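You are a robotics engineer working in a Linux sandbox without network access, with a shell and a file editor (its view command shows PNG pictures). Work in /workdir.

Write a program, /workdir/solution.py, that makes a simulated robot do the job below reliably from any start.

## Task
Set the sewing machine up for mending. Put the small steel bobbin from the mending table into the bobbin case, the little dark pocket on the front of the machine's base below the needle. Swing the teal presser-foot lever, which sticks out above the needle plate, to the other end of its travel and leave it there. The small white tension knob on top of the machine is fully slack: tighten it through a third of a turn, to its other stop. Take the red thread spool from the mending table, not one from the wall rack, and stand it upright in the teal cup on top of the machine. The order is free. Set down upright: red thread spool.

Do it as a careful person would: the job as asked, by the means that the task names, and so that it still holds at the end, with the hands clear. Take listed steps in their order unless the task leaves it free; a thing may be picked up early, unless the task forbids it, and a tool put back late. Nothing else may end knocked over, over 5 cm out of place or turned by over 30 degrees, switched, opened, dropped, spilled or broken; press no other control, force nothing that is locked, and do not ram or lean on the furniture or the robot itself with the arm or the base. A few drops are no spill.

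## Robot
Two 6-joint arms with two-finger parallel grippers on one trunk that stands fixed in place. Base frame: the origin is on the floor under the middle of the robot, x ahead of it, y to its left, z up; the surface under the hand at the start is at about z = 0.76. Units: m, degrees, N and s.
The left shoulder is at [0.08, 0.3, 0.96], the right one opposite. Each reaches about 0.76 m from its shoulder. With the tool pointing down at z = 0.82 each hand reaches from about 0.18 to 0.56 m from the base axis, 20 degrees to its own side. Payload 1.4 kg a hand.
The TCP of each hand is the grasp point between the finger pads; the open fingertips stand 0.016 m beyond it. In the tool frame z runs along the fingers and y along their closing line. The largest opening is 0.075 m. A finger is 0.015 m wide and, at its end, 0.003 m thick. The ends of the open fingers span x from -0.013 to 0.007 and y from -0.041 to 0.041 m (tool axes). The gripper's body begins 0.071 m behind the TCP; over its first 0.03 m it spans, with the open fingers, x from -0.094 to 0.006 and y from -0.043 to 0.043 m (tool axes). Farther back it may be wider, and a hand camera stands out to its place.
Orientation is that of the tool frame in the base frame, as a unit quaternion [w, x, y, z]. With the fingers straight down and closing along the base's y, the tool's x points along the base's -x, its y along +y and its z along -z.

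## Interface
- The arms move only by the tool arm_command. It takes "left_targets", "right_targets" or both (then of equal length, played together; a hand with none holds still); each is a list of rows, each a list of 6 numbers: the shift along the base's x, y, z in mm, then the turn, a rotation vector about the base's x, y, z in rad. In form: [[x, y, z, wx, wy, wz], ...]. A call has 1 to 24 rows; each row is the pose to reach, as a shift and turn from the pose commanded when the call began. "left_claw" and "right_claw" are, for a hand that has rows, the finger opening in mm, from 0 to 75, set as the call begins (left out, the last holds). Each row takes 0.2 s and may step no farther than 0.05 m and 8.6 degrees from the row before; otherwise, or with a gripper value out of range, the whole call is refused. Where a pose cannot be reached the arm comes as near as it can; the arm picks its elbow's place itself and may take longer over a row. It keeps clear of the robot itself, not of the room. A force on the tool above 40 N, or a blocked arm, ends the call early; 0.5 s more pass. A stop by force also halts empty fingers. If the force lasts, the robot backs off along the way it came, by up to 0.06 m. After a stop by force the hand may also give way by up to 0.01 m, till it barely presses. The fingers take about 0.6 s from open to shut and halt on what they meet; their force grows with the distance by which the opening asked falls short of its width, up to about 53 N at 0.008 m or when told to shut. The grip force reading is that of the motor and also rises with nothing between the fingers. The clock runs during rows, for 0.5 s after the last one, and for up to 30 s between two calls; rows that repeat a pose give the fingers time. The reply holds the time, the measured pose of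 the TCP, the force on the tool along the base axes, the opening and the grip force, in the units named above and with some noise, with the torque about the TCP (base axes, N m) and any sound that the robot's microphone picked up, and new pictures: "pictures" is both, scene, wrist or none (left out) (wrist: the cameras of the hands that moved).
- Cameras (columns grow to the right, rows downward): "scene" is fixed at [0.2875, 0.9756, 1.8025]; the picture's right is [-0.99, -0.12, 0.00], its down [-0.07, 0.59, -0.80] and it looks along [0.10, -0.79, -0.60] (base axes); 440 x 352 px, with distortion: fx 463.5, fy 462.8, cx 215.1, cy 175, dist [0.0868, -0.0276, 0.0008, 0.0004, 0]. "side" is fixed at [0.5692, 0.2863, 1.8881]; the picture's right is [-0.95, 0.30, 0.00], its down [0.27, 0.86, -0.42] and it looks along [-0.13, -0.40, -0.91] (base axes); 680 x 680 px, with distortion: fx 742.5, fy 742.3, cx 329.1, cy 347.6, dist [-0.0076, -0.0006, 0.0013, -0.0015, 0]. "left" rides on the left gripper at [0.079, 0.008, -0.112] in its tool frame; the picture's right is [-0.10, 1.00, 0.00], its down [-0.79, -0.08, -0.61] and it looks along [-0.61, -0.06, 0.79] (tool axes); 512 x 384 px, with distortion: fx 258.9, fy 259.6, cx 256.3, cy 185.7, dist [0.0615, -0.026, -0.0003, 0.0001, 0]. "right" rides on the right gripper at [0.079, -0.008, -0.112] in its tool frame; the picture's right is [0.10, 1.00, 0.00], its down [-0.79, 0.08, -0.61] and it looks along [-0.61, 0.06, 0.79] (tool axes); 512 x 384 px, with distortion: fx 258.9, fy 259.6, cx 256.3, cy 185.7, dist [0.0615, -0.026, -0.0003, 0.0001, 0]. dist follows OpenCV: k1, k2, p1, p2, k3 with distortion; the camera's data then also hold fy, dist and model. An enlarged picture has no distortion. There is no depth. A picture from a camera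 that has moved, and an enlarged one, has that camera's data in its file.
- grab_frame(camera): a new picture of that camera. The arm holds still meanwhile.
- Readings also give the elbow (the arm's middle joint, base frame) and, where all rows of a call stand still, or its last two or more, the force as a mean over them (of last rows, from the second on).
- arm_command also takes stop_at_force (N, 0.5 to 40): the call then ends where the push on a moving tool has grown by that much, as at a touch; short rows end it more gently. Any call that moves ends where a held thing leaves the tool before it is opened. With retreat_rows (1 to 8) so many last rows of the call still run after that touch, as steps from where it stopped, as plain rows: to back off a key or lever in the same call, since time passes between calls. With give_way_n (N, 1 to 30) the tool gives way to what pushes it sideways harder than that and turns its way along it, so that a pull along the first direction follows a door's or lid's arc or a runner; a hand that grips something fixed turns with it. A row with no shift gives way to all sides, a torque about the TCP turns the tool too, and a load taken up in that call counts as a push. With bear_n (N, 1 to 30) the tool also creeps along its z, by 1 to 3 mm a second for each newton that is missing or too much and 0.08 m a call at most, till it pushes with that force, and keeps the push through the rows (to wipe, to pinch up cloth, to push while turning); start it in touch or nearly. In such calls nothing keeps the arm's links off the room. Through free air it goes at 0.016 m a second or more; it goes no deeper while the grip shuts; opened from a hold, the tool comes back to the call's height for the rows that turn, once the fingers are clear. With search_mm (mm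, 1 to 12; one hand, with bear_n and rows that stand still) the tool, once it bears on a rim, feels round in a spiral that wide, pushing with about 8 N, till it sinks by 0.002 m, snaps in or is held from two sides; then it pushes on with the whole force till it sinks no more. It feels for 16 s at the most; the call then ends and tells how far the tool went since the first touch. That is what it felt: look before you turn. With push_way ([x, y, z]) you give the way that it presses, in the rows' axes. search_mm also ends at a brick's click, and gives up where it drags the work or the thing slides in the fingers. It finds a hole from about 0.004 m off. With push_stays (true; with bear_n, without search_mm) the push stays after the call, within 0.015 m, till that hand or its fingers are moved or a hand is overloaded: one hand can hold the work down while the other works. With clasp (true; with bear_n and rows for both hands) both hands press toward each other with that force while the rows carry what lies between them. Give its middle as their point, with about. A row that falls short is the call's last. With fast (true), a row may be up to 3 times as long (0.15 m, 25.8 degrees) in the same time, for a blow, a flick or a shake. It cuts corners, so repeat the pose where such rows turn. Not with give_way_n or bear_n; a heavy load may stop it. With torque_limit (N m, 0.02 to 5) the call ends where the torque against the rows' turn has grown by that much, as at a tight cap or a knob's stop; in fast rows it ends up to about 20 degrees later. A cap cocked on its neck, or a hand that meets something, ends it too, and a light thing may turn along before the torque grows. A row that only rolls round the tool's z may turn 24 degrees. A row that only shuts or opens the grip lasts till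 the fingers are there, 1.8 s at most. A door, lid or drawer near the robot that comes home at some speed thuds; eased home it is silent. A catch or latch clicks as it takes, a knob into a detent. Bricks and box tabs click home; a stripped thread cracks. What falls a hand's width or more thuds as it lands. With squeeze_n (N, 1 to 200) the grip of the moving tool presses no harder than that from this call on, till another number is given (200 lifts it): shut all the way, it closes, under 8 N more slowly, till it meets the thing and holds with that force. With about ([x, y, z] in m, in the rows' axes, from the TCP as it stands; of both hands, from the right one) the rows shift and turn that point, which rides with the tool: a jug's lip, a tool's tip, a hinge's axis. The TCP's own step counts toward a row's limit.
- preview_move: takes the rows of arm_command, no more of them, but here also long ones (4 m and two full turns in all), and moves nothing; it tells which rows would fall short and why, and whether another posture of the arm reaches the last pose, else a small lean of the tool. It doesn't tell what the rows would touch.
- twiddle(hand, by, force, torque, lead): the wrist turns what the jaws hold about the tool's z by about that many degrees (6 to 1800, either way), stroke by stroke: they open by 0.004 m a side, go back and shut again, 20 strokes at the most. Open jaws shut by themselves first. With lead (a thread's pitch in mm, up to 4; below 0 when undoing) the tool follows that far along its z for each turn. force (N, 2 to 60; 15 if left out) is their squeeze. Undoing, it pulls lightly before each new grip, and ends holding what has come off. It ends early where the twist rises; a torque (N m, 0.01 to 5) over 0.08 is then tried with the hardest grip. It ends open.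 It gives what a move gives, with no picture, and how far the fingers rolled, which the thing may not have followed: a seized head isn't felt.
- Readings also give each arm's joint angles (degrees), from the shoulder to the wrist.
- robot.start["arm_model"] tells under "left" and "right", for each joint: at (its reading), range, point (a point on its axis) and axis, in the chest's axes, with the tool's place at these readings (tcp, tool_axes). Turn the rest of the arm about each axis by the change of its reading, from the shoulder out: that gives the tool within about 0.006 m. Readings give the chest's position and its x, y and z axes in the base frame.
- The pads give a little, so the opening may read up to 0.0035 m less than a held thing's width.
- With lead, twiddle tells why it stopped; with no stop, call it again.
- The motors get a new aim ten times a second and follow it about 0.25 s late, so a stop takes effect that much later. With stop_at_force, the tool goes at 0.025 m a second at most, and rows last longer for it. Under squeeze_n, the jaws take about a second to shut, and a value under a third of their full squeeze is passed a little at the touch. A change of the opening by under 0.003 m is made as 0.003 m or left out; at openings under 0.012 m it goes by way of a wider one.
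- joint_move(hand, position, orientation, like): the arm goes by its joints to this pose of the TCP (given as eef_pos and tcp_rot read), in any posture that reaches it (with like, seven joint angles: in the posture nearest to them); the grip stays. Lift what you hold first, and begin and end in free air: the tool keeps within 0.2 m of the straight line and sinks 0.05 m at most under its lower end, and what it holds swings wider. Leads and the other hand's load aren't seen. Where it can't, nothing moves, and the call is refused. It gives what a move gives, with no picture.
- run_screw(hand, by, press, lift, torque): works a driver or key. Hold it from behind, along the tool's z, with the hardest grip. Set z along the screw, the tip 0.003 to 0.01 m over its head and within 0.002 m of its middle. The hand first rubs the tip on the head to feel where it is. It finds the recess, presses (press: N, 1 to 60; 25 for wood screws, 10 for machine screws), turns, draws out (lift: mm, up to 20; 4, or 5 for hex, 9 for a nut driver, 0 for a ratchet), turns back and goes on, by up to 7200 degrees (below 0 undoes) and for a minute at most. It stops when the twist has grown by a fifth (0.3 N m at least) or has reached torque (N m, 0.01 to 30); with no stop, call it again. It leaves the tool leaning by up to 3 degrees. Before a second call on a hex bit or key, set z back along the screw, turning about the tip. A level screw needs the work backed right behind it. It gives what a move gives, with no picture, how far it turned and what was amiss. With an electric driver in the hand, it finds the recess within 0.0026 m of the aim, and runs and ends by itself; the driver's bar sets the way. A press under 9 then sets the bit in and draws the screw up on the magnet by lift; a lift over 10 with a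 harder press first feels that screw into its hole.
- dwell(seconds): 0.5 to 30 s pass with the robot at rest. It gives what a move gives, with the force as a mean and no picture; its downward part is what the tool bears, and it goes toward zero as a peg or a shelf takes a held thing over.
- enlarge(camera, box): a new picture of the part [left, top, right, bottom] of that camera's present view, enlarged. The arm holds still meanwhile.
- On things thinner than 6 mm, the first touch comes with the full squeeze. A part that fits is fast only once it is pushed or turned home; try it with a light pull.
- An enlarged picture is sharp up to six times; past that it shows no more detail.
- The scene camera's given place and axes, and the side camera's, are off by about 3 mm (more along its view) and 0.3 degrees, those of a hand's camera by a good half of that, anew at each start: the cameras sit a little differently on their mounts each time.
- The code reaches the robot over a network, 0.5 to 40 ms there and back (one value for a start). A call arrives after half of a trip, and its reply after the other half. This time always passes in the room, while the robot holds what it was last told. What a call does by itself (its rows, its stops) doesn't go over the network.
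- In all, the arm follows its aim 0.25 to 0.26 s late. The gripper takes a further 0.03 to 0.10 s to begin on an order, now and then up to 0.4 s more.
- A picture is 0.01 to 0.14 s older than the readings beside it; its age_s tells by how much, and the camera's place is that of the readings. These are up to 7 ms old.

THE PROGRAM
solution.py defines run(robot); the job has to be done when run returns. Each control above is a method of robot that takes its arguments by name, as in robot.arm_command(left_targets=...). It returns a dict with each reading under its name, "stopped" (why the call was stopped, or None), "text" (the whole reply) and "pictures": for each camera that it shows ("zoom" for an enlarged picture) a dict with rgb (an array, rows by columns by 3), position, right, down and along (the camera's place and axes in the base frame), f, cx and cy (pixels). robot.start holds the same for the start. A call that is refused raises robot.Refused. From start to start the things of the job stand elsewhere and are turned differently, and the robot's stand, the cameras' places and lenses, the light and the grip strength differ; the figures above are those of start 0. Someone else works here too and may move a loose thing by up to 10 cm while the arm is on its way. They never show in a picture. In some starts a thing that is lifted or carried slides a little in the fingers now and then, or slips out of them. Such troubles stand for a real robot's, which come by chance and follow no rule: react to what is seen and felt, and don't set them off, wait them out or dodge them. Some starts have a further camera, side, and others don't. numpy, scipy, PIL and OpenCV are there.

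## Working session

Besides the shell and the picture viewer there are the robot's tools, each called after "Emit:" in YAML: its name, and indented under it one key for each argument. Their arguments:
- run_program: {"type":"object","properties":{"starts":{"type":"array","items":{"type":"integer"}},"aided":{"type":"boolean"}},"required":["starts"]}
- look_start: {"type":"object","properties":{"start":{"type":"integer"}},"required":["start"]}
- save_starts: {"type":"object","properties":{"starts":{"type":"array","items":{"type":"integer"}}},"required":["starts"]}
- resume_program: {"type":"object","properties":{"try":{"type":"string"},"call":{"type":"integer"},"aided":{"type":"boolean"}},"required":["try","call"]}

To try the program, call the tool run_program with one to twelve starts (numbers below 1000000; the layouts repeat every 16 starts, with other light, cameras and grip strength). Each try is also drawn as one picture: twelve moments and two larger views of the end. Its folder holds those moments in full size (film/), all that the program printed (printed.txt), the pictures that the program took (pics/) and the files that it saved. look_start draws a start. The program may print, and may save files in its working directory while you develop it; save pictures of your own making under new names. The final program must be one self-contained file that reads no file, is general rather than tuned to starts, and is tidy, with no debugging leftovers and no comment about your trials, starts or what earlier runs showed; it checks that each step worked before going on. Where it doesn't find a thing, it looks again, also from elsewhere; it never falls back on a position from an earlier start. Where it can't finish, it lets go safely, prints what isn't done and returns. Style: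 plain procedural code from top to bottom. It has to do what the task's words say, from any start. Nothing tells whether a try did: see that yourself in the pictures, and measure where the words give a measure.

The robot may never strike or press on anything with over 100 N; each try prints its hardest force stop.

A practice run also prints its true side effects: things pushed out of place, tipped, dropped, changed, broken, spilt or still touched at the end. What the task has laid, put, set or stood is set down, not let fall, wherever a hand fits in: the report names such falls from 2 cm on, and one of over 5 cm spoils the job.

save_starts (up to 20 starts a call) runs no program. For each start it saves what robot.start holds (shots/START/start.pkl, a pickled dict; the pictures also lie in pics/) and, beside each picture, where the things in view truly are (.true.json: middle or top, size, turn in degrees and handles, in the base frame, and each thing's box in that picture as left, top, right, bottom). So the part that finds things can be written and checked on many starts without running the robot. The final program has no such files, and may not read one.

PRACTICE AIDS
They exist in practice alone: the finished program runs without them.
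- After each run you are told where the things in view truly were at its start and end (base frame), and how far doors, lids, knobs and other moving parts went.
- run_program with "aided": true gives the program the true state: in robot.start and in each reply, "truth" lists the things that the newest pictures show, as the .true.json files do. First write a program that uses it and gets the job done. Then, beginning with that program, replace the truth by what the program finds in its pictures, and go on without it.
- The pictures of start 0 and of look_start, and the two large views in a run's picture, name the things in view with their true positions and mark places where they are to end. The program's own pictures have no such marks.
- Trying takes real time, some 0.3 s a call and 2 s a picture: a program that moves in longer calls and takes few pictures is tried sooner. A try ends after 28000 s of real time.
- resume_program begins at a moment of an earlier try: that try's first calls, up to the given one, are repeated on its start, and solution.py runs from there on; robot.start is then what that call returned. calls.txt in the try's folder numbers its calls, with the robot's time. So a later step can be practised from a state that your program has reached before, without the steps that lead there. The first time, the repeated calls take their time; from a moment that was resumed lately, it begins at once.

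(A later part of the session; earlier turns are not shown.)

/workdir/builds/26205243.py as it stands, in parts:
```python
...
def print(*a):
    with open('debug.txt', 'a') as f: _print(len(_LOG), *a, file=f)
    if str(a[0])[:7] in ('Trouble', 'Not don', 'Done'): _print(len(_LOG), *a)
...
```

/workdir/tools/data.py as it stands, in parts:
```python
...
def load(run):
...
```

```bash
cd /workdir && sed -n 800,1140p solution.py
```

```text
def track(arm, thing, lying):
    """Refine the belief about the hand and a thing on the table; tells whether the thing is still there."""
    middle = apply(on_table(thing, lying, arm.belief[THING]), thing.height / 2 * UP)
    closer = without_gripper(arm, look_closer(arm, look(arm), middle, 0.02 + thing.height / 2))
    arm.covariance[THING, THING] += np.diag([0.003, 0.003, 0.03]) ** 2
    arm.covariance[PLAY, PLAY] += np.diag(2.5 * PLAY_SPREAD) ** 2
    fit = match(closer, thing.shapes, thing.blocks,
                lambda belief: camera_view(arm, closer, belief) @ on_table(thing, lying, belief[THING]),
                arm.belief, arm.covariance, 3000)
    there = fit.share > 0.55 and fit.hits >= 8 and fit.surprise < 5
    if there:
        arm.belief, arm.covariance = fit.values, fit.covariance
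    return there


# ---------------------------------------------------------------- getting ready

SEARCH_MIDDLE = np.array([0.64, 0.0, TABLE_HEIGHT])
SEARCH_SPREAD = np.array([0.06, 0.1, 0.004])


def find_machine_frame(robot):
    """The machine's frame in the base frame, as a fixed camera shows it; None if none makes it out."""
    for camera in 2 * fixed_cameras(robot):
        picture = snapshot(robot, camera)
        fit = match(picture, MACHINE, MACHINE_BLOCKS,
                    lambda values: inverse(picture.pose) @ frame(values[:3], values[3] * UP),
                    np.r_[SEARCH_MIDDLE, 0], np.diag(np.r_[SEARCH_SPREAD, 0.12]) ** 2, 25000, 5)
        if fit.hits >= 48 and fit.share > 0.35:
            return frame(fit.values[:3], fit.values[3] * UP)
    return None


def heading(arm, place):
    """The direction from the arm's shoulder to a place, in degrees."""
    way = place - apply(inverse(arm.machine), arm.points[0])
    return np.degrees(np.arctan2(way[1], way[0]))


def standby(arm, height=0.25, tilt=42):
    """A pose in free air in front of the machine."""
    place = np.array([-0.25, 0.14 if arm.side == "left" else -0.07, height])
    return hand_pose(place, 0.7 * heading(arm, place), tilt)


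def park(arm):
    travel(arm, inverse(arm.machine) @ arm.rest_pose)


def calibrate(arm):
    """Show the machine to the hand's camera from a few poses."""
    seen = 0
    for height, tilt in ((0.25, 42), (0.32, 58), (0.2, 30), (0.27, 35), (0.22, 50)):
        move(arm, standby(arm, height, tilt))
        seen += look(arm, 0 if seen else 25000).placed
        if seen == 2:
            return
    raise Trouble(f"the {arm.side} camera does not make out the machine")


def get_ready(robot):
    """Find the machine and learn where each hand truly is; gives the left and the right arm."""
    machine = find_machine_frame(robot)
    arms = [new_arm(robot, side, frame(SEARCH_MIDDLE) if machine is None else machine) for side in ("left", "right")]
    for arm, other in zip(arms, arms[::-1]):
        arm.other = other
        find_fingers(arm, prepare(robot.start["pictures"][arm.side]))
        park(arm)
    for arm in arms:
        if machine is None:
            arm.covariance[BASE, BASE] += np.diag(SEARCH_SPREAD) ** 2
        calibrate(arm)
        if machine is None:
            # The search has put the machine's offset down to the arm's base: hand it over to the machine.
            offset = difference(base_pose(arm, arm.rest, arm.belief), arm.tool)[:3] * (1 - UP)
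            arm.belief[BASE] -= offset
            arm.machine = frame(-offset) @ arm.machine
        park(arm)
    return arms


def backed(pose, back, up):
    """The pose drawn back against the hand's heading, and raised."""
    way = np.cross(pose[:3, 1], UP)
    return shifted(pose, up * UP - back * way / length(way))


def withdraw(arm):
    """Lift the hand clear of its work and bring it to the front of the machine."""
    for lift in (0.03, 0.02, 0.01, 0):
        raised = shifted(tool_pose(arm), lift * UP)
        front = shifted(raised, (min(0, -0.2 - raised[0, 3]), 0, max(0, 0.1 - raised[2, 3])))
        if plan(arm, [raised, front]) is not None:
            break
    move(arm, raised, step=0.008, free=False)
    move(arm, front)
    travel(arm, standby(arm))
    if arm.was_stopped:
        renew_command(arm)


# ---------------------------------------------------------------- the tension knob

def knob_pose(yaw, tilt):
    """The tool pose that has the knob between the finger tips."""
    way = frame(turn=np.radians(yaw) * UP)[:3, 0]
    return hand_pose(KNOB + 0.005 * way + 0.004 * UP, yaw, tilt, TIP)


def knob_stroke(arm):
    """The widest clockwise stroke round the knob that the arm manages: (worth, tilt, first yaw, last yaw)."""
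    options = [(0, 0, 0, 0)]
    yaws = np.arange(35, -36, -5) if arm.side == "left" else np.arange(45, -26, -5)
    for tilt in (60, 66, 72, 78, 84):
        reached = [yaw for yaw in yaws if posture(arm, shifted(knob_pose(yaw, tilt), 0.025 * UP)) is not None]
        if reached:
            options.append((reached[0] - reached[-1] - 0.3 * (tilt - 60), tilt, reached[0], reached[-1]))
    return max(options)


def pointer_angle(arm):
    """Which way the red mark on top of the knob lies, in degrees; None if no camera makes it out."""
    span = np.arange(-0.028, 0.028, 0.00025)
    grid = np.stack(np.meshgrid(span, span, [KNOB_HEIGHT]), -1)[:, :, 0] + KNOB
    for camera in fixed_cameras(arm.robot) + [arm.side]:
        if camera == arm.side:
            move(arm, standby(arm, 0.44, 55))
        picture, view = view_from(arm, camera)
        closer = close_up(arm.robot, camera, picture, apply(view, grid.mean((0, 1))), 0.04)
        seen = apply(inverse(closer.pose) @ picture.pose @ view, grid)
        red = sample(closer.channels["red"], project(closer, seen)).ravel()
        if red.max() > 20:
            weights = (red - 0.4 * red.max()).clip(0)
            spread, axes = np.linalg.eigh(np.cov(grid[..., :2].reshape(-1, 2).T, aweights=weights))
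            if 2 * spread[0] < spread[1] < 0.003 ** 2:
                return (np.degrees(np.arctan2(axes[1, 1], axes[0, 1])) + 90) % 180 - 90
    return None


def turn_knob(arm):
    """Turn the knob clockwise, stroke by stroke, till its mark stays behind the hand at the other stop."""
    _, tilt, first, last = knob_stroke(arm)
    facing = np.clip(heading(arm, KNOB), last, first)
    hover = backed(knob_pose(facing, tilt), 0.07, 0.025)
    move(arm, standby(arm))
    set_grip(arm, 0.05)
    pointer = POINTER_SLACK
    for _ in range(7):
        move(arm, backed(hover, 0.06, 0.02))
        look(arm)
        move(arm, hover)
        look_closer(arm, look(arm), KNOB, 0.09)
        move(arm, backed(knob_pose(facing, tilt), 0.015, 0.02))
        move(arm, *[shifted(knob_pose(yaw, tilt), 0.02 * UP) for yaw in np.linspace(facing, first, 5)])
        look(arm)
        move(arm, knob_pose(first, tilt), step=0.005)
        settle(arm, knob_pose(first, tilt), TIP, 0.0015)
        stroke = min(first - last, pointer - POINTER_TIGHT + 14) if 0.012 < set_grip(arm, 0, 10) < 0.032 else 0
        move(arm, *[knob_pose(yaw, tilt) for yaw in np.linspace(first, first - stroke, 16)], free=False)
        set_grip(arm, 0.05)
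        move(arm, shifted(knob_pose(first - stroke, tilt), 0.022 * UP), step=0.008)
        move(arm, hover, backed(hover, 0.06, 0.02))
        seen = pointer_angle(arm)
        expected = pointer - (0.8 if seen is None else 0.9) * stroke
        pointer = expected if seen is None else seen
        if expected < POINTER_TIGHT - 3 and pointer < POINTER_TIGHT + 4:
            return
    raise Trouble("the knob did not come to its stop")


# ---------------------------------------------------------------- the presser-foot lever

def lever_frame(angle):
    return frame(LEVER_PIVOT, (0, -np.radians(angle), 0))


def lever_is_down(arm):
    """Whether the hand's camera sees the lever's paddle at the lower end of its travel."""
    halfway = LEVER_TRAVEL / 2
    closer = look_closer(arm, look(arm), apply(lever_frame(halfway), (-LEVER_LENGTH, 0, 0)), 0.06)
    view = camera_view(arm, closer, arm.belief)
    fit = match(without_gripper(arm, closer), PADDLE, [],
                lambda values: view @ frame(values[1:]) @ lever_frame(values[0]),
                np.array([halfway, 0, 0, 0]), np.diag([halfway, 0.001, 0.001, 0.001]) ** 2, 3000, 5)
    return fit.share > 0.4 and fit.values[0] > LEVER_TRAVEL - 2


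def pressing(angle, above=0.0):
    """The tool pose that has the finger tips on the paddle of the lever at that angle."""
    return hand_pose(apply(lever_frame(angle), (-LEVER_LENGTH, 0, 0.0034 + above)), -10, 60, TIP)


def swing_lever(arm):
    """Push the lever down along its arc with the shut fingers, unless it is seen to be down."""
    watching = backed(pressing(0), 0.07, 0.03)
    move(arm, standby(arm), watching)
    set_grip(arm, 0, 20)
    for beyond in (5, 8, 11):
        if lever_is_down(arm):
            return
        move(arm, pressing(0, 0.012))
        settle(arm, pressing(0, 0.012), TIP, 0.002)
        move(arm, *map(pressing, np.linspace(0, LEVER_TRAVEL + beyond, 14)), step=0.006, free=False)
        move(arm, backed(pressing(LEVER_TRAVEL, 0.015), 0.02, 0), watching)
    if not lever_is_down(arm):
        raise Trouble("the lever did not go to its end")


# ---------------------------------------------------------------- taking and holding a loose thing

APPROACH = ((0.05, 0.085), (0.03, 0.035), (0.0, 0.0))


def clearance(pose, opening, boxes):
    """The least distance between the hand with its camera and some boxes."""
    parts = np.linspace(0, 1, 9)[:, None, None, None]
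    points = np.vstack([(body * parts + body[:, None] * (1 - parts)).reshape(-1, 3)
                        for body in gripper_bodies(opening) + [HAND_CAMERA]])
    points, boxes = apply(pose, points), np.array(boxes)
    return length(np.maximum(0, np.maximum(boxes[:, :1] - points, points - boxes[:, 1:])), axis=2).min()


def grasp_pose(thing, lying, values, yaw, tilt):
    """The tool pose that has a thing on the table between the fingers."""
    if not lying:
        return hand_pose((values[0], values[1], thing.grip_height), yaw, tilt, thing.grip_point)
    axis = frame(turn=values[2] * UP)[:3, 0]
    along = (thing.grip_height - thing.height / 2) * np.cos(values[2] - np.radians(yaw)) * axis
    return hand_pose(along + (values[0], values[1], thing.radius), yaw, tilt, (0, 0, 0.0215 - thing.radius))


def grasp_options(arm, lying, values, tilt):
    """The ways to take a thing, as (cost, yaw, tilt); a lying one is best taken along it, from behind."""
    natural = heading(arm, np.r_[values[:2], 0])
    if not lying:
        return [(0.0001 * abs(offset), natural + offset, tilt) for offset in range(-90, 91, 5)]
    options = []
    for quarter in range(4):
        offset = (np.degrees(values[2]) + 90 * quarter - natural + 180) % 360 - 180
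        options += [(0.0002 * tilt + 0.00002 * abs(offset) + 0.008 * (quarter % 2), natural + offset, tilt)
                    for tilt in (-15, -5, 5, 15, 30, 45) if abs(offset) < 110]
    return options


def best_grasp(arm, thing, lying, values, tilt):
    """The yaw and tilt at which the hand gets at a thing with room to spare; None if there is none."""
    boxes = arm.obstacles + [[body.min(0), body.max(0)] for body in MACHINE_BOXES + FITTINGS]
    boxes.append(apply(inverse(arm.machine), ROBOT_STAND))
    options = []
    for cost, yaw, tilt in grasp_options(arm, lying, values, tilt):
        poses = [backed(grasp_pose(thing, lying, values, yaw, tilt), *offsets) for offsets in APPROACH]
        if plan(arm, poses, 0.05) is not None:
            room = min(clearance(pose, opening_for(thing, lying, values, yaw), boxes) for pose in poses)
            options += [(min(room, 0.025) - cost, yaw, tilt)] if room > 0 else []
    return max(options)[1:] if options else None


def opening_for(thing, lying, values, yaw):
    by_its_ends = lying and abs(np.sin(values[2] - np.radians(yaw))) > 0.7
    return max(thing.opening, min(thing.height + 0.03, 0.075)) if by_its_ends else thing.opening


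def holding(arm):
    return arm.load is not None and arm.load.thing.widths[0] < arm.gap < arm.load.thing.widths[1]


def check_grip(arm):
    if not holding(arm):
        raise Trouble(f"the {arm.load.thing.name} is not between the fingers")


def grip(arm, thing, pose):
    """Shut the fingers on a thing that has this pose, and lift it a little."""
    set_grip(arm, 0, 30)
    pose = inverse(tool_pose(arm)) @ pose
    pose[1, 3] -= apply(pose, thing.height / 2 * UP)[1]
    arm.load = Record(thing=thing, pose=pose, seen=False)
    check_grip(arm)
    move(arm, shifted(tool_pose(arm), 0.022 * UP), step=0.006, free=False)


def pick_up(arm, thing, sighting, tilt):
    """Take a thing that was seen on the table and lift it."""
    lying, values = sighting.lying, sighting.values
    grasp = best_grasp(arm, thing, lying, values, tilt)
    if grasp is None:
        raise Trouble(f"the hand cannot get at the {thing.name}")
    yaw, tilt = grasp
    set_grip(arm, opening_for(thing, lying, values, yaw))
    arm.belief[THING] = values
    arm.covariance[THING] = arm.covariance[:, THING] = 0
    arm.covariance[THING, THING] = np.diag([0.008, 0.008, 0.15]) ** 2
    for stage, offsets in enumerate(APPROACH):
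        pose = grasp_pose(thing, lying, arm.belief[THING], yaw, tilt)
        move(arm, backed(pose, *offsets), step=0.008 if stage else 0.025)
        if not track(arm, thing, lying):
            move(arm, *[backed(pose, *offsets) for offsets in APPROACH[stage::-1]], step=0.012)
            raise Trouble(f"the {thing.name} is no longer where it was")
    x, y, angle = arm.belief[THING]
    settle(arm, grasp_pose(thing, lying, (x, y, angle), yaw, tilt), thing.grip_point)
    square_to_jaws = np.radians(yaw + 90 * round(abs(np.sin(angle - np.radians(yaw)))))
    grip(arm, thing, on_table(thing, lying, (x, y, square_to_jaws)))
    watch_load(arm)
    move(arm, shifted(tool_pose(arm), 0.06 * UP))


def load_pose(arm):
    """Where the held thing is in the machine's frame."""
    return tool_pose(arm) @ arm.load.pose


def upright_tilt(arm):
    """The tilt of the hand at which the held thing is upright."""
    return np.degrees(np.arctan2(-arm.load.pose[0, 2], -arm.load.pose[2, 2]))


def lean(pose):
    return np.degrees(np.arccos(min(pose[2, 2], 1)))


def watch_load(arm):
    """Check that the thing is still held, and look at it and at the machine behind it."""
    check_grip(arm)
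    find_load(arm, look_closer(arm, look(arm), load_pose(arm)[:3, 3], 0.02 + arm.load.thing.height / 2))


def free_place(arm, thing, tilt):
    """A clear place on the table, near the arm's shoulder or else where the thing was, and a yaw to get at it."""
    sign = 1 if arm.side == "left" else -1
    places = [(x, sign * y - arm.machine[1, 3]) for y in (0.12, 0.07, 0.17, 0.02, 0.22) for x in (-0.27, -0.22)]
    places = [place for place in places if all(length(np.mean(box, 0)[:2] - place) > 0.07 for box in arm.obstacles)]
    for x, y in places + [arm.belief[THING][:2]]:
        grasp = best_grasp(arm, thing, False, (x, y, 0), tilt)
        if grasp is not None:
            return (x, y, 0), grasp[0]
    raise Trouble(f"there is no room on the table for the {thing.name}")


def put_down(arm):
```

```bash
cd /workdir && sed -n 1140,1340p solution.py
```

```text
def put_down(arm):
    """Set the held thing on the table: upright if the hand can turn it so far, else lying."""
    thing, tilt = arm.load.thing, upright_tilt(arm)
    tilt = np.clip(tilt if tilt < thing.table_tilt + thing.rights_from else tilt - 90, 5, thing.table_tilt)
    place, yaw = free_place(arm, thing, tilt)
    pose = hand_pose(place, yaw, tilt, apply(arm.load.pose, thing.height / 2 * UP))
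    pose[2, 3] -= min(apply(pose @ arm.load.pose, bulk(thing, 0))[:, 2].min(), apply(pose, TIP)[2] - 0.002)
    for height in (0.08, 0.02):
        move(arm, shifted(pose, height * UP))
        look(arm)
    move(arm, pose, step=0.004)
    let_go(arm, 0.025)
    move(arm, backed(pose, *APPROACH[0]))


def let_go(arm, wider):
    """Open the fingers by so much and draw them up and away."""
    set_grip(arm, min(arm.gap + wider, 0.075))
    arm.load = None
    move(arm, backed(tool_pose(arm), 0.005, 0.02), step=0.005, free=False)


# ---------------------------------------------------------------- setting the spool and the bobbin in their places

def over_place(arm, aim, height, ahead=0.0):
    """The tool pose that has the held thing's foot at a height over the floor of its place."""
    tilt = np.clip(upright_tilt(arm), *aim.tilts)
    return hand_pose(arm.load.thing.floor + (ahead, 0, height), aim.yaw, tilt, arm.load.pose[:3, 3])


def check_lean(arm, aim):
    if not arm.load.seen or lean(over_place(arm, aim, 0) @ arm.load.pose) > aim.most_lean:
        raise Trouble(f"the {arm.load.thing.name} sits askew in the fingers")


def bring_near(arm, aim):
    """Carry the held thing to just before its place."""
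    check_lean(arm, aim)
    near = backed(over_place(arm, aim, arm.load.thing.depth), 0.05, 0.025)
    front = near.copy()
    front[0, 3] = min(-0.17, near[0, 3] - 0.03)
    for pose in (front, near):
        move(arm, pose)
        watch_load(arm)


def hover(arm, aim, heights, ahead=0.0):
    """Bring the held thing down to just over the rim of its place, looking on the way."""
    for height, step in zip(heights, (0.012, 0.004)):
        check_lean(arm, aim)
        move(arm, over_place(arm, aim, arm.load.thing.depth + height, ahead), step=step)
        watch_load(arm)
    return over_place(arm, aim, arm.load.thing.depth + heights[-1], ahead)


def seated(arm, thing, aim):
    """Whether the hand's camera sees the thing stand upright in its place, from one of a few poses."""
    over_rim = hand_pose(thing.floor + (thing.depth + thing.grip_height) * UP, aim.yaw, aim.tilt, thing.grip_point)
    for back, up in ((0.05, 0.025), (0.07, 0.045), (0.1, 0.055)):
        move(arm, backed(over_rim, back, up))
        closer = look_closer(arm, look(arm), thing.floor + thing.height / 2 * UP, 0.02 + thing.height / 2)
        view = camera_view(arm, closer, arm.belief)
        fit = match(without_gripper(arm, closer), thing.seated_shapes, thing.blocks + thing.holder,
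                    lambda values: view @ frame(thing.floor + values[:3], values[3:]), np.zeros(6),
                    np.diag([0.003, 0.003, 0.001, 0.015, 0.015, 0.001]) ** 2, 3000, 5)
        if fit.share > 0.6 and fit.hits >= 12 and fit.surprise < 4.5:
            return True
    return False


def spool_aim(arm):
    """How the hand goes to the cup: as little tilted as the arm's reach allows."""
    yaw = heading(arm, CUP_FLOOR)
    for tilt in range(60, 80):
        angles = posture(arm, hand_pose(CUP_FLOOR + 0.084 * UP, yaw, tilt))
        if angles is not None and angles[2] > np.radians(38):
            break
    return Record(yaw=yaw, tilt=tilt, tilts=(tilt, 80), most_lean=22)


def lower_spool(arm, aim):
    """Bring the spool's foot down to the floor of the cup; if it rests on the rim, lift it and aim anew."""
    for ahead in (-0.001, -0.003, 0.001):
        settle(arm, hover(arm, aim, (0.027, 0.015), ahead), arm.load.pose[:3, 3], 0.001, (0, 1, 0))
        move(arm, over_place(arm, aim, CUP_DEPTH - 0.006, ahead),
             over_place(arm, aim, 0, -0.01 * load_pose(arm)[0, 2]), step=0.003, free=False)
        if holding(arm) and load_pose(arm)[2, 3] < CUP_FLOOR[2] + 0.009:
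            return
        move(arm, shifted(tool_pose(arm), 0.012 * UP), step=0.004)
    raise Trouble("the spool does not go into the cup")


def place_spool(arm):
    """Take the red spool from the table, stand it in the cup and see that it stands there."""
    aim = spool_aim(arm)
    sighting = survey(arm, SPOOL)
    if sighting is not None:
        pick_up(arm, SPOOL, sighting, min(aim.tilt, SPOOL.table_tilt))
        bring_near(arm, aim)
        lower_spool(arm, aim)
        let_go(arm, 0.025)
    if not seated(arm, SPOOL, aim):
        raise Trouble("the spool is not seen upright in the cup")


def lower_bobbin(arm, aim):
    """Bring the bobbin as deep into its case as the finger tips, which stay above the rim, allow."""
    for _ in range(3):
        settle(arm, hover(arm, aim, (0.016, 0.004)), arm.load.pose[:3, 3])
        lowest = over_place(arm, aim, 0)
        lowest[2, 3] += max(0, CASE_FLOOR[2] + CASE_DEPTH + 0.001 - apply(lowest, TIP)[2])
        for _ in range(2):
            if tool_pose(arm)[2, 3] > lowest[2, 3] + 0.002:
                move(arm, lowest, step=0.002)
        watch_load(arm)
        foot = load_pose(arm)[:3, 3] - CASE_FLOOR
        if np.abs(foot[:2]).max() < 0.003 and foot[2] < CASE_DEPTH + 0.001 and lean(load_pose(arm)) < aim.most_lean:
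            return
        move(arm, shifted(tool_pose(arm), 0.012 * UP), step=0.004)
    raise Trouble("the bobbin does not go into its case")


def pinch_over_case(arm, aim):
    """Shut the fingers just over the case: a bobbin that is caught on the rim drops in or is taken out."""
    over_rim = hand_pose(CASE_FLOOR + (-0.003, 0, CASE_DEPTH + 0.002), aim.yaw, aim.tilt, TIP)
    set_grip(arm, 0.04)
    for height in (0.025, 0.012):
        move(arm, shifted(over_rim, height * UP), step=0.008)
        look_closer(arm, look(arm), CASE_FLOOR, 0.04)
    settle(arm, shifted(over_rim, 0.01 * UP), TIP)
    move(arm, over_rim, step=0.002, free=False)
    grip(arm, BOBBIN, frame(CASE_FLOOR + 0.005 * UP))


def place_bobbin(arm):
    """Take the bobbin from the table, lay it in its case and see that it lies flat there."""
    aim = Record(yaw=-5, tilt=BOBBIN.table_tilt, tilts=(42, 56), most_lean=15)
    sighting = survey(arm, BOBBIN)
    if sighting is not None:
        pick_up(arm, BOBBIN, sighting, aim.tilt)
        bring_near(arm, aim)
        lower_bobbin(arm, aim)
        let_go(arm, 0.01)
    if not seated(arm, BOBBIN, aim):
        pinch_over_case(arm, aim)
        raise Trouble("the bobbin did not lie flat in its case")


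# ---------------------------------------------------------------- the job

def get_clear(arm):
    """Put back on the table what the hand still holds, or else loosen its grip, and withdraw it."""
    for _ in range(3):
        try:
            if holding(arm):
                withdraw(arm)
                watch_load(arm)
                put_down(arm)
            elif arm.gap < 0.035:
                arm.load = None
                set_grip(arm, arm.gap + 0.015)
            arm.load = None
            withdraw(arm)
            return
        except (Trouble, arm.robot.Refused) as trouble:
            print(f"Trouble in withdrawing: {trouble}")
    raise Trouble(f"the {arm.side} hand does not get clear")


def attempt(step, arm, tries):
    """Do a step, if need be anew, and bring the arm back to rest; tells whether the step is done."""
    done = False
    for _ in range(tries):
        try:
            step(arm)
            done = True
        except (Trouble, arm.robot.Refused) as trouble:
            print(f"Trouble: {trouble}")
        get_clear(arm)
        if done:
            break
    park(arm)
    return done


def run(robot):
    done = dict.fromkeys(("tension knob", "red spool", "presser-foot lever", "bobbin"), False)
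    try:
        left, right = get_ready(robot)
        done["tension knob"] = attempt(turn_knob, max(left, right, key=knob_stroke), 2)
        done["red spool"] = attempt(place_spool, right, 8)
        done["presser-foot lever"] = attempt(swing_lever, left, 2)
        done["bobbin"] = attempt(place_bobbin, left, 8)
        # The hand has since worked close by the lever, so see to it once more.
        done["presser-foot lever"] = attempt(swing_lever, left, 2)
    except (Trouble, robot.Refused) as trouble:
        print(f"Trouble: {trouble}")
    not_done = [name for name in done if not done[name]]
    print("Not done: " + ", ".join(not_done) if not_done else "Done: the machine is set up.")
```

```bash
cd /workdir && sed -n 150,295p runs/031_start81932/calls.txt | cut -c1-150; ls runs/031_start81932/pics | wc -l; ls runs/031_start81932/pics | tail -150 | grep png | tr '\n' ' '
```

```text
150 216.9 s arm_command
151 216.9 s grab_frame
152 217.0 s enlarge
153 218.6 s arm_command
154 221.7 s arm_command
155 223.5 s arm_command
156 223.5 s grab_frame
157 223.6 s enlarge
158 225.3 s arm_command
159 227.2 s arm_command
160 227.3 s grab_frame
161 227.3 s enlarge
162 228.9 s arm_command
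163 228.9 s grab_frame
164 229.0 s enlarge
165 231.1 s arm_command
166 231.2 s grab_frame
167 231.2 s enlarge
168 233.2 s arm_command
169 233.2 s grab_frame
170 233.3 s enlarge
171 234.8 s arm_command
172 236.2 s arm_command
173 237.5 s arm_command
174 238.8 s arm_command
175 240.2 s arm_command
176 241.5 s arm_command
177 243.8 s arm_command
178 246.2 s arm_command
179 246.2 s grab_frame
180 246.3 s enlarge
181 248.0 s arm_command
182 249.2 s arm_command
183 249.2 s grab_frame
184 249.2 s enlarge
185 251.0 s arm_command
186 251.0 s grab_frame
187 251.1 s enlarge
188 252.7 s arm_command
189 254.0 s arm_command
190 255.3 s arm_command
191 256.6 s arm_command
192 258.0 s arm_command
193 259.3 s arm_command
194 261.8 s arm_command
195 264.4 s arm_command
196 264.4 s grab_frame
197 264.5 s enlarge
198 266.2 s arm_command
199 267.4 s arm_command
200 267.4 s grab_frame
201 267.5 s enlarge
202 269.2 s arm_command
203 269.3 s grab_frame
204 269.4 s enlarge
205 270.9 s arm_command
206 272.2 s arm_command
207 273.6 s arm_command
208 274.9 s arm_command
209 276.2 s arm_command
210 277.6 s arm_command
211 279.9 s arm_command
212 282.2 s arm_command
213 282.2 s grab_frame
214 282.3 s enlarge
215 284.1 s arm_command
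216 285.9 s arm_command
217 287.6 s arm_command
218 289.8 s arm_command
219 289.8 s grab_frame
220 289.9 s enlarge
221 293.6 s arm_command
222 293.6 s grab_frame
223 295.3 s arm_command
224 295.3 s grab_frame
225 297.3 s arm_command
226 299.4 s arm_command
227 301.4 s arm_command
228 303.1 s arm_command
229 304.9 s arm_command
230 306.0 s arm_command
231 308.2 s arm_command
232 310.3 s arm_command
233 310.3 s grab_frame
234 310.4 s enlarge
235 310.6 s grab_frame
236 310.7 s grab_frame
237 313.8 s arm_command
238 316.5 s arm_command
239 316.5 s grab_frame
240 316.6 s enlarge
241 319.2 s arm_command
242 319.2 s grab_frame
243 319.3 s enlarge
244 321.7 s arm_command
245 321.7 s grab_frame
246 321.8 s enlarge
247 323.4 s arm_command
248 324.7 s arm_command
249 326.0 s arm_command
250 327.4 s arm_command
251 330.5 s arm_command
252 332.2 s arm_command
253 332.2 s grab_frame
254 332.3 s enlarge
255 334.1 s arm_command
256 336.2 s arm_command
257 336.2 s grab_frame
258 336.3 s enlarge
259 337.9 s arm_command
260 337.9 s grab_frame
261 338.0 s enlarge
262 340.1 s arm_command
263 340.2 s grab_frame
264 340.2 s enlarge
265 342.0 s arm_command
266 342.0 s grab_frame
267 342.1 s enlarge
268 343.7 s arm_command
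269 345.0 s arm_command
270 346.3 s arm_command
271 347.6 s arm_command
272 349.0 s arm_command
273 351.1 s arm_command
274 352.4 s arm_command
275 352.5 s grab_frame
276 352.6 s enlarge
277 355.2 s arm_command
278 357.1 s arm_command
279 358.4 s arm_command
280 358.5 s grab_frame
281 358.6 s enlarge
282 360.8 s arm_command
283 362.6 s arm_command
284 363.9 s arm_command
285 366.1 s arm_command
286 368.4 s arm_command
287 371.6 s arm_command
288 375.7 s arm_command
289 375.7 s grab_frame
290 375.8 s enlarge
291 378.1 s arm_command
292 379.8 s arm_command
293 381.1 s arm_command
294 382.9 s arm_command
295 385.3 s arm_command
234
125_zoom.png 128_right.png 129_zoom.png 131_right.png 132_zoom.png 139_right.png 140_zoom.png 149_left.png 150_zoom.png 157_left.png 158_zoom.png 166_left.png 167_zoom.png 168_side.png 169_scene.png 172_left.png 173_zoom.png 175_left.png 176_zoom.png 179_left.png 180_zoom.png 184_left.png 185_zoom.png 188_left.png 189_zoom.png 192_left.png 193_zoom.png 195_left.png 196_zoom.png 198_left.png 199_zoom.png 209_left.png 210_zoom.png 213_left.png 214_zoom.png 216_left.png 217_zoom.png 227_left.png 228_zoom.png 231_left.png 232_zoom.png 235_left.png 236_zoom.png 245_left.png 246_zoom.png 252_left.png 253_zoom.png 255_left.png 257_left.png 267_left.png 268_zoom.png 269_side.png 270_scene.png 273_left.png 274_zoom.png 276_left.png 277_zoom.png 279_left.png 280_zoom.png 288_left.png 289_zoom.png 292_left.png 293_zoom.png 295_left.png 296_zoom.png 298_left.png 299_zoom.png 301_left.png 302_zoom.png 311_left.png 312_zoom.png 316_left.png 317_zoom.png 326_left.png 327_zoom.png 
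```

```bash
cd /workdir && tail -70 runs/032_start81932/debug.txt | cut -c1-200; grep -n "DEV" src/g_things.py | cut -c1-220
```

```text
8 machine [647.4   2.4 757.5]
13 machine [647.4   2.4 757.5]
14 knob left 84 25 -35
26   miss [ 1.1  0.1 -0.3]
27   gap 0.0237 stroke 60
33   pointer side 87.50889 [0.4 1.6] -1.5182444549909064
43   miss [0.1 0.5 0.1]
44   gap 0.024 stroke 60
50   pointer side 87.443146 [0.5 1.6] -60.23296382911849
61   miss [0.6 0.1 0.3]
62   gap 0.0237 stroke 13.76703617088151
68   pointer side 86.04518 [0.5 1.6] -60.477675865369804
75   candidate right red spool False [-258.6 -141.9   -0. ] 104 0.9
77   obstacles [-198. -246.   55.] [-190. -288.   55.] [-238.   110.    11.7] [-200. -250.   55.] [-192. -290.   55.] [-100. -360.   55.] [-238.   112.    11.7] [-194. -300.   55.] [-206. -258.   55.]
77   grasp False 29 (0.0245, np.float64(31.561797122392054), 62)
81   track red spool [-258.7 -142.4   -0. ] 90 1.0 0.5
84   track red spool [-257.4 -141.7   -0. ] 140 0.87 0.8
87   track red spool [-259.9 -142.6    0. ] 151 0.94 0.6
91    gripped foot [-280.   -52.3 -294. ] tilt 0 gap 0.0288
94     load fit [-0.4  0.5 -0.  -0.1 -0.2  0.1] 77 0.99 0.6
94    lifted foot [-281.1  -51.8 -272.2] tilt 0 gap 0.0288
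98     load fit [-0.6  0.3 -0.1  0.  -0.  -0. ] 75 0.96 0.5
98    near foot [-184.3  -16.1   45.9] tilt 9 gap 0.0288
101     load fit [-0.2 -0.3 -0.3  0.   0.  -0. ] 75 0.97 0.4
101    near foot [-47.6 -16.4  45.2] tilt 9 gap 0.0288
104     load fit [ 0.5  0.  -0.  -0.  -0.2  0. ] 76 0.97 0.4
104    hover foot [-0.3 -1.4 45.3] tilt 9 gap 0.0288
107     load fit [-0.1 -0.1  0.4  0.1 -0.1 -0.1] 76 0.97 0.3
107    hover foot [-0.4 -1.1 24.3] tilt 8 gap 0.0288
109    down foot [ 1.8 -0.4  3.4] tilt 9 gap 0.0288
114   seated [-0.2  0.4 -0.5  0.1 -0.   0. ] 84 0.94 0.5
122   lever [ 0.6 -0.  -0.4  0.2] 18 0.56
130   lever [34.1 -0.   0.3 -0.3] 39 0.91
138   candidate left bobbin False [-236.3  115.1   -0. ] 95 0.79
138   candidate left bobbin True [-236.2  116.1   -8.1] 34 0.32
138   candidate left bobbin True [-236.7  116.2   20.5] 26 0.25
138   candidate left bobbin True [-235.1  118.3   65.5] 25 0.25
138   candidate left bobbin True [-236.9  111.9   74.7] 29 0.28
138   candidate left bobbin True [-237.   114.   128.8] 29 0.27
138   candidate left bobbin True [-236.5  114.1  152. ] 30 0.28
140   obstacles [ -98. -360.   55.] [-194. -300.   55.] [-206. -258.   55.]
140   grasp False 35 (0.025, np.float64(-26.972915318112467), 48)
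144   track bobbin [-236.4  115.2    0. ] 180 0.86 0.3
147   track bobbin [-236.3  115.     0. ] 191 0.91 0.4
150   track bobbin [-236.2  114.7   -0. ] 200 0.99 0.4
151    gripped foot [-130.9  -30.8  -34. ] tilt 0 gap 0.0168
154     load fit [-0.6  0.4  0.1 -0.2 -0.1  0.2] 174 0.86 0.7
154    lifted foot [-132.9  -29.9  -15. ] tilt 1 gap 0.0168
158     load fit [-0.1 -0.5 -0.2 -0.1 -0.1  0.1] 170 0.84 0.6
158    near foot [-81.2   1.7  36.2] tilt 0 gap 0.0168
161     load fit [-0.   0.1  0.  -0.   0.1  0. ] 169 0.83 0.1
161    near foot [-50.2   3.7  38.5] tilt 0 gap 0.0168
164     load fit [-0.3  0.3  0.1 -0.  -0.  -0. ] 179 0.88 0.4
164    hover foot [-0.3  0.1 28.7] tilt 0 gap 0.0168
167     load fit [ 0.4 -0.3 -0.2  0.  -0.  -0. ] 179 0.88 0.4
167    hover foot [ 0.3 -0.3 16.7] tilt 0 gap 0.0168
167    settled foot [ 0.3 -0.3 16.7] tilt 0 gap 0.0168
170     load fit [ 0.   0.3  0.1  0.   0.  -0. ] 171 0.84 0.3
170    down foot [-0.7  0.1  8.7] tilt 0 gap 0.0168
175   seated [-0.6 -0.   0.   0.  -0.2 -0. ] 66 1.0 0.3
184   lever [34.1  0.1  0.3 -0.3] 40 0.93
189 Done: the machine is set up.
49:    DEV("  grasp", lying, len(options), options and max(options))
73:    DEV_LOAD(arm, "gripped")
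100:    DEV_LOAD(arm, "lifted")
143:    DEV("  put down", place, yaw, tilt, lean(pose @ arm.load.pose))
148:    DEV_LOAD(arm, "table")
182:        DEV_LOAD(arm, "near")
191:        DEV_LOAD(arm, "hover")
205:        DEV("  seated", fit.values * [1000, 1000, 1000, 57, 57, 57], fit.hits, round(fit.share, 2), round(fit.surprise, 1))
227:        DEV_LOAD(arm, "down")
251:        DEV_LOAD(arm, "settled")
258:        DEV_LOAD(arm, "down")
```

```bash
cd /workdir && cat tools/mont.py; ls runs/031_start81932/pics | grep png | sed -n 55,80p | tr '\n' ' '; cat runs/031_start81932/pics/199_zoom.json; python3 - <<'E'
from PIL import Image
d='runs/031_start81932/pics/'
names=['196_zoom','199_zoom','210_zoom','214_zoom','217_zoom','228_zoom','232_zoom','236_zoom','246_zoom','299_zoom','302_zoom','312_zoom']
ims=[Image.open(d+n+'.png').convert('RGB').resize((400,300)) for n in names]
m=Image.new('RGB',(1200,1200))
for i,im in enumerate(ims): m.paste(im,((i%3)*400,(i//3)*300))
m.save('tmp/m.png')
E
```

```text
import sys,cv2,numpy as np,os
def mont(files,out,cols=3,w=None,labels=None):
    ims=[cv2.imread(f) if isinstance(f,str) else f for f in files]
    w=w or ims[0].shape[1]
    ims=[cv2.resize(i,(w,int(i.shape[0]*w/i.shape[1])),interpolation=cv2.INTER_AREA if i.shape[1]>w else cv2.INTER_CUBIC) for i in ims]
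    h=max(i.shape[0] for i in ims)
    o=[]
    for k,(i,f) in enumerate(zip(ims,files)):
        b=np.zeros((h,w,3),np.uint8); b[:i.shape[0]]=i
        l=labels[k] if labels else (os.path.basename(f)[:-4] if isinstance(f,str) else '')
        cv2.putText(b,str(l),(3,14),0,0.45,(0,255,255),1); o.append(b)
    while len(o)%cols: o.append(np.zeros_like(o[0]))
    cv2.imwrite(out,np.vstack([np.hstack(o[i:i+cols]) for i in range(0,len(o),cols)]))
if __name__=='__main__':
    mont(sys.argv[4:],sys.argv[1],int(sys.argv[2]),int(sys.argv[3]))
167_zoom.png 168_side.png 169_scene.png 172_left.png 173_zoom.png 175_left.png 176_zoom.png 179_left.png 180_zoom.png 184_left.png 185_zoom.png 188_left.png 189_zoom.png 192_left.png 193_zoom.png 195_left.png 196_zoom.png 198_left.png 199_zoom.png 209_left.png 210_zoom.png 213_left.png 214_zoom.png 216_left.png 217_zoom.png 227_left.png {"position": [0.4125, 0.1686, 0.8508], "right": [0.1487, 0.9864, 0.0689], "down": [0.1414, -0.0902, 0.9859], "along": [0.9787, -0.1369, -0.1528], "f": 1047.1, "cx": 267.0, "cy": 388.8, "age_s": 0.03}
```

View /workdir/tmp/m.png

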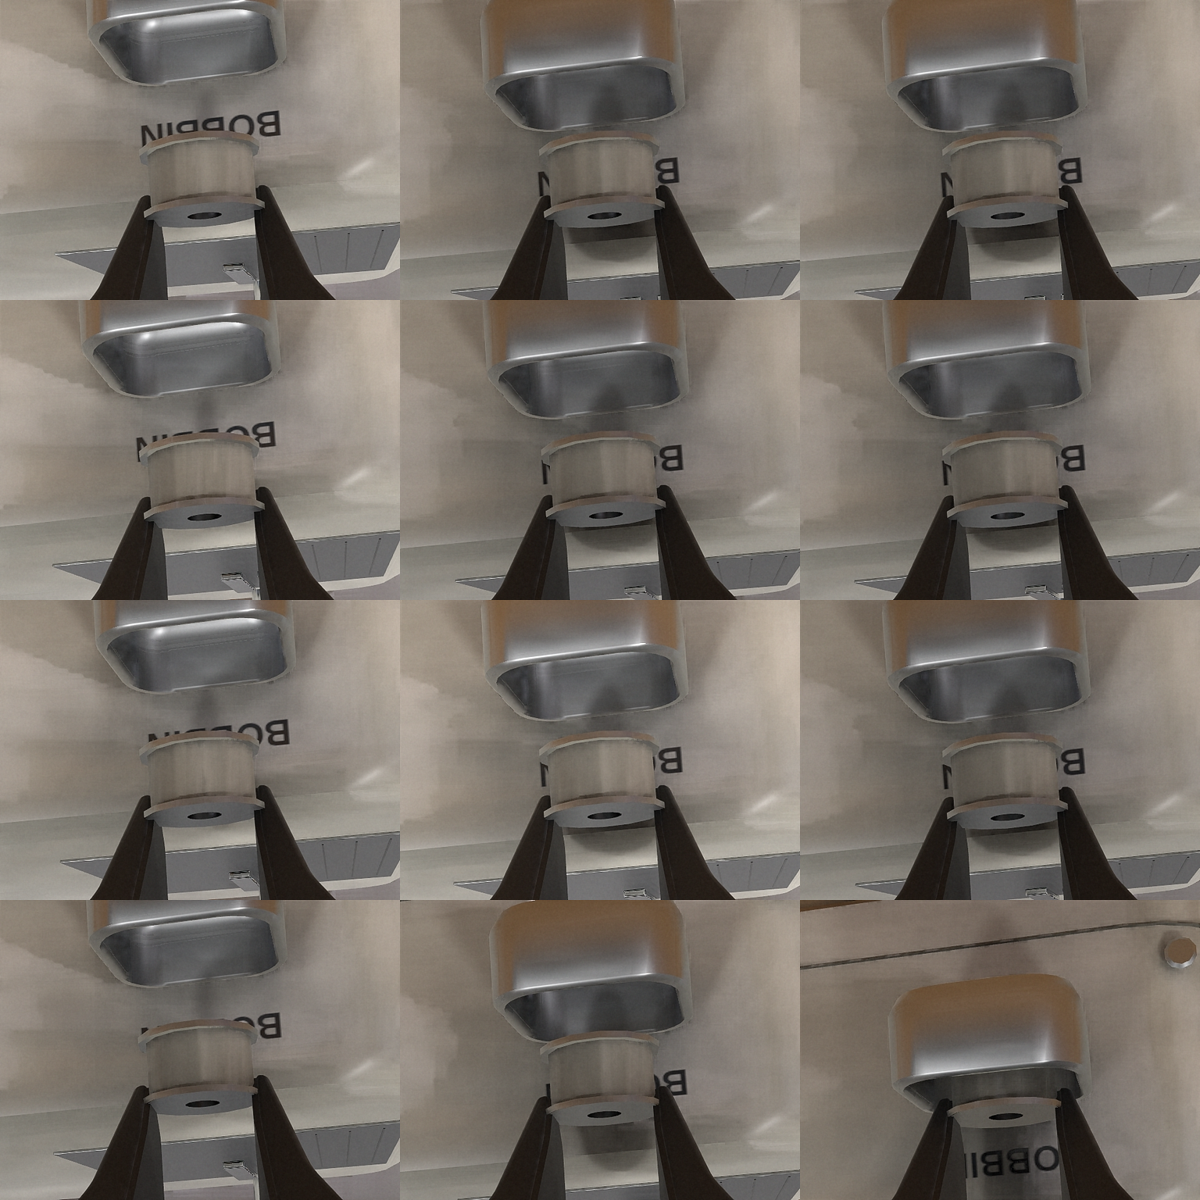

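```bash
cd /workdir && python3 - <<'E'
import json
d='runs/031_start81932/pics/'
for n in ['179_left','184_left','188_left','192_left','195_left','198_left','209_left','213_left','216_left','227_left','231_left','235_left','245_left','252_left','292_left','295_left','298_left','301_left','311_left']:
    j=json.load(open(d+n+'.json')); print(n,j['position'],j['along'],j['right'])
E
ls runs/031_start81932/film; ls runs/032_start81932 runs/032_start81932/pics | tail -32 | tr '\n' ' '
```

```text
179_left [0.2946, 0.1913, 0.7941] [0.8533, -0.5, -0.1483] [0.5116, 0.8576, 0.052]
184_left [0.2964, 0.1902, 0.8145] [0.8471, -0.5131, -0.1382] [0.5232, 0.8508, 0.0478]
188_left [0.3329, 0.174, 0.8704] [0.9776, -0.1364, -0.1598] [0.1494, 0.9861, 0.0725]
192_left [0.363, 0.1745, 0.868] [0.9779, -0.1406, -0.1546] [0.1529, 0.9857, 0.071]
195_left [0.4124, 0.1705, 0.8605] [0.9781, -0.1392, -0.155] [0.1503, 0.9867, 0.0622]
198_left [0.4125, 0.1686, 0.8508] [0.9787, -0.1369, -0.1529] [0.1488, 0.9864, 0.0689]
209_left [0.4134, 0.1704, 0.8495] [0.9792, -0.1378, -0.1485] [0.1494, 0.9864, 0.0696]
213_left [0.4127, 0.1712, 0.8593] [0.9773, -0.1406, -0.1582] [0.1535, 0.9855, 0.0723]
216_left [0.4144, 0.1697, 0.8514] [0.9795, -0.1388, -0.1454] [0.15, 0.9863, 0.0689]
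227_left [0.4147, 0.1692, 0.8493] [0.9813, -0.1339, -0.1382] [0.1452, 0.9865, 0.0751]
231_left [0.4137, 0.1693, 0.8587] [0.9775, -0.1408, -0.1573] [0.1518, 0.9866, 0.0598]
235_left [0.4146, 0.1706, 0.8514] [0.9791, -0.1393, -0.1476] [0.1508, 0.9862, 0.0693]
245_left [0.4145, 0.1695, 0.8489] [0.9813, -0.136, -0.1362] [0.1474, 0.986, 0.078]
252_left [0.2815, 0.1904, 1.043] [0.9059, -0.3425, -0.2492] [0.3653, 0.9296, 0.0501]
292_left [0.3276, 0.1734, 0.8666] [0.9775, -0.146, -0.1523] [0.158, 0.9849, 0.0704]
295_left [0.3587, 0.1739, 0.8669] [0.9792, -0.1427, -0.1443] [0.1538, 0.9857, 0.0686]
298_left [0.4074, 0.1706, 0.8576] [0.9795, -0.1392, -0.1456] [0.1503, 0.9863, 0.0686]
301_left [0.4092, 0.1702, 0.8483] [0.9793, -0.14, -0.1465] [0.1512, 0.9861, 0.069]
311_left [0.4073, 0.1717, 0.8367] [0.9785, -0.1379, -0.1535] [0.1498, 0.9863, 0.0691]
00_0s.png
01_27s.png
02_53s.png
03_71s.png
04_98s.png
05_120s.png
06_153s.png
07_193s.png
08_229s.png
09_269s.png
10_327s.png
11_385s.png
180_left.json 180_left.png 181_zoom.json 181_zoom.png 184_left.json 184_left.png 185_zoom.json 185_zoom.png 187_left.json 187_left.png 188_zoom.json 188_zoom.png 191_left.json 191_left.png 192_zoom.json 192_zoom.png 194_left.json 194_left.png 195_zoom.json 195_zoom.png 197_left.json 197_left.png 198_zoom.json 198_zoom.png 202_left.json 202_left.png 203_zoom.json 203_zoom.png 213_left.json 213_left.png 214_zoom.json 214_zoom.png 
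```

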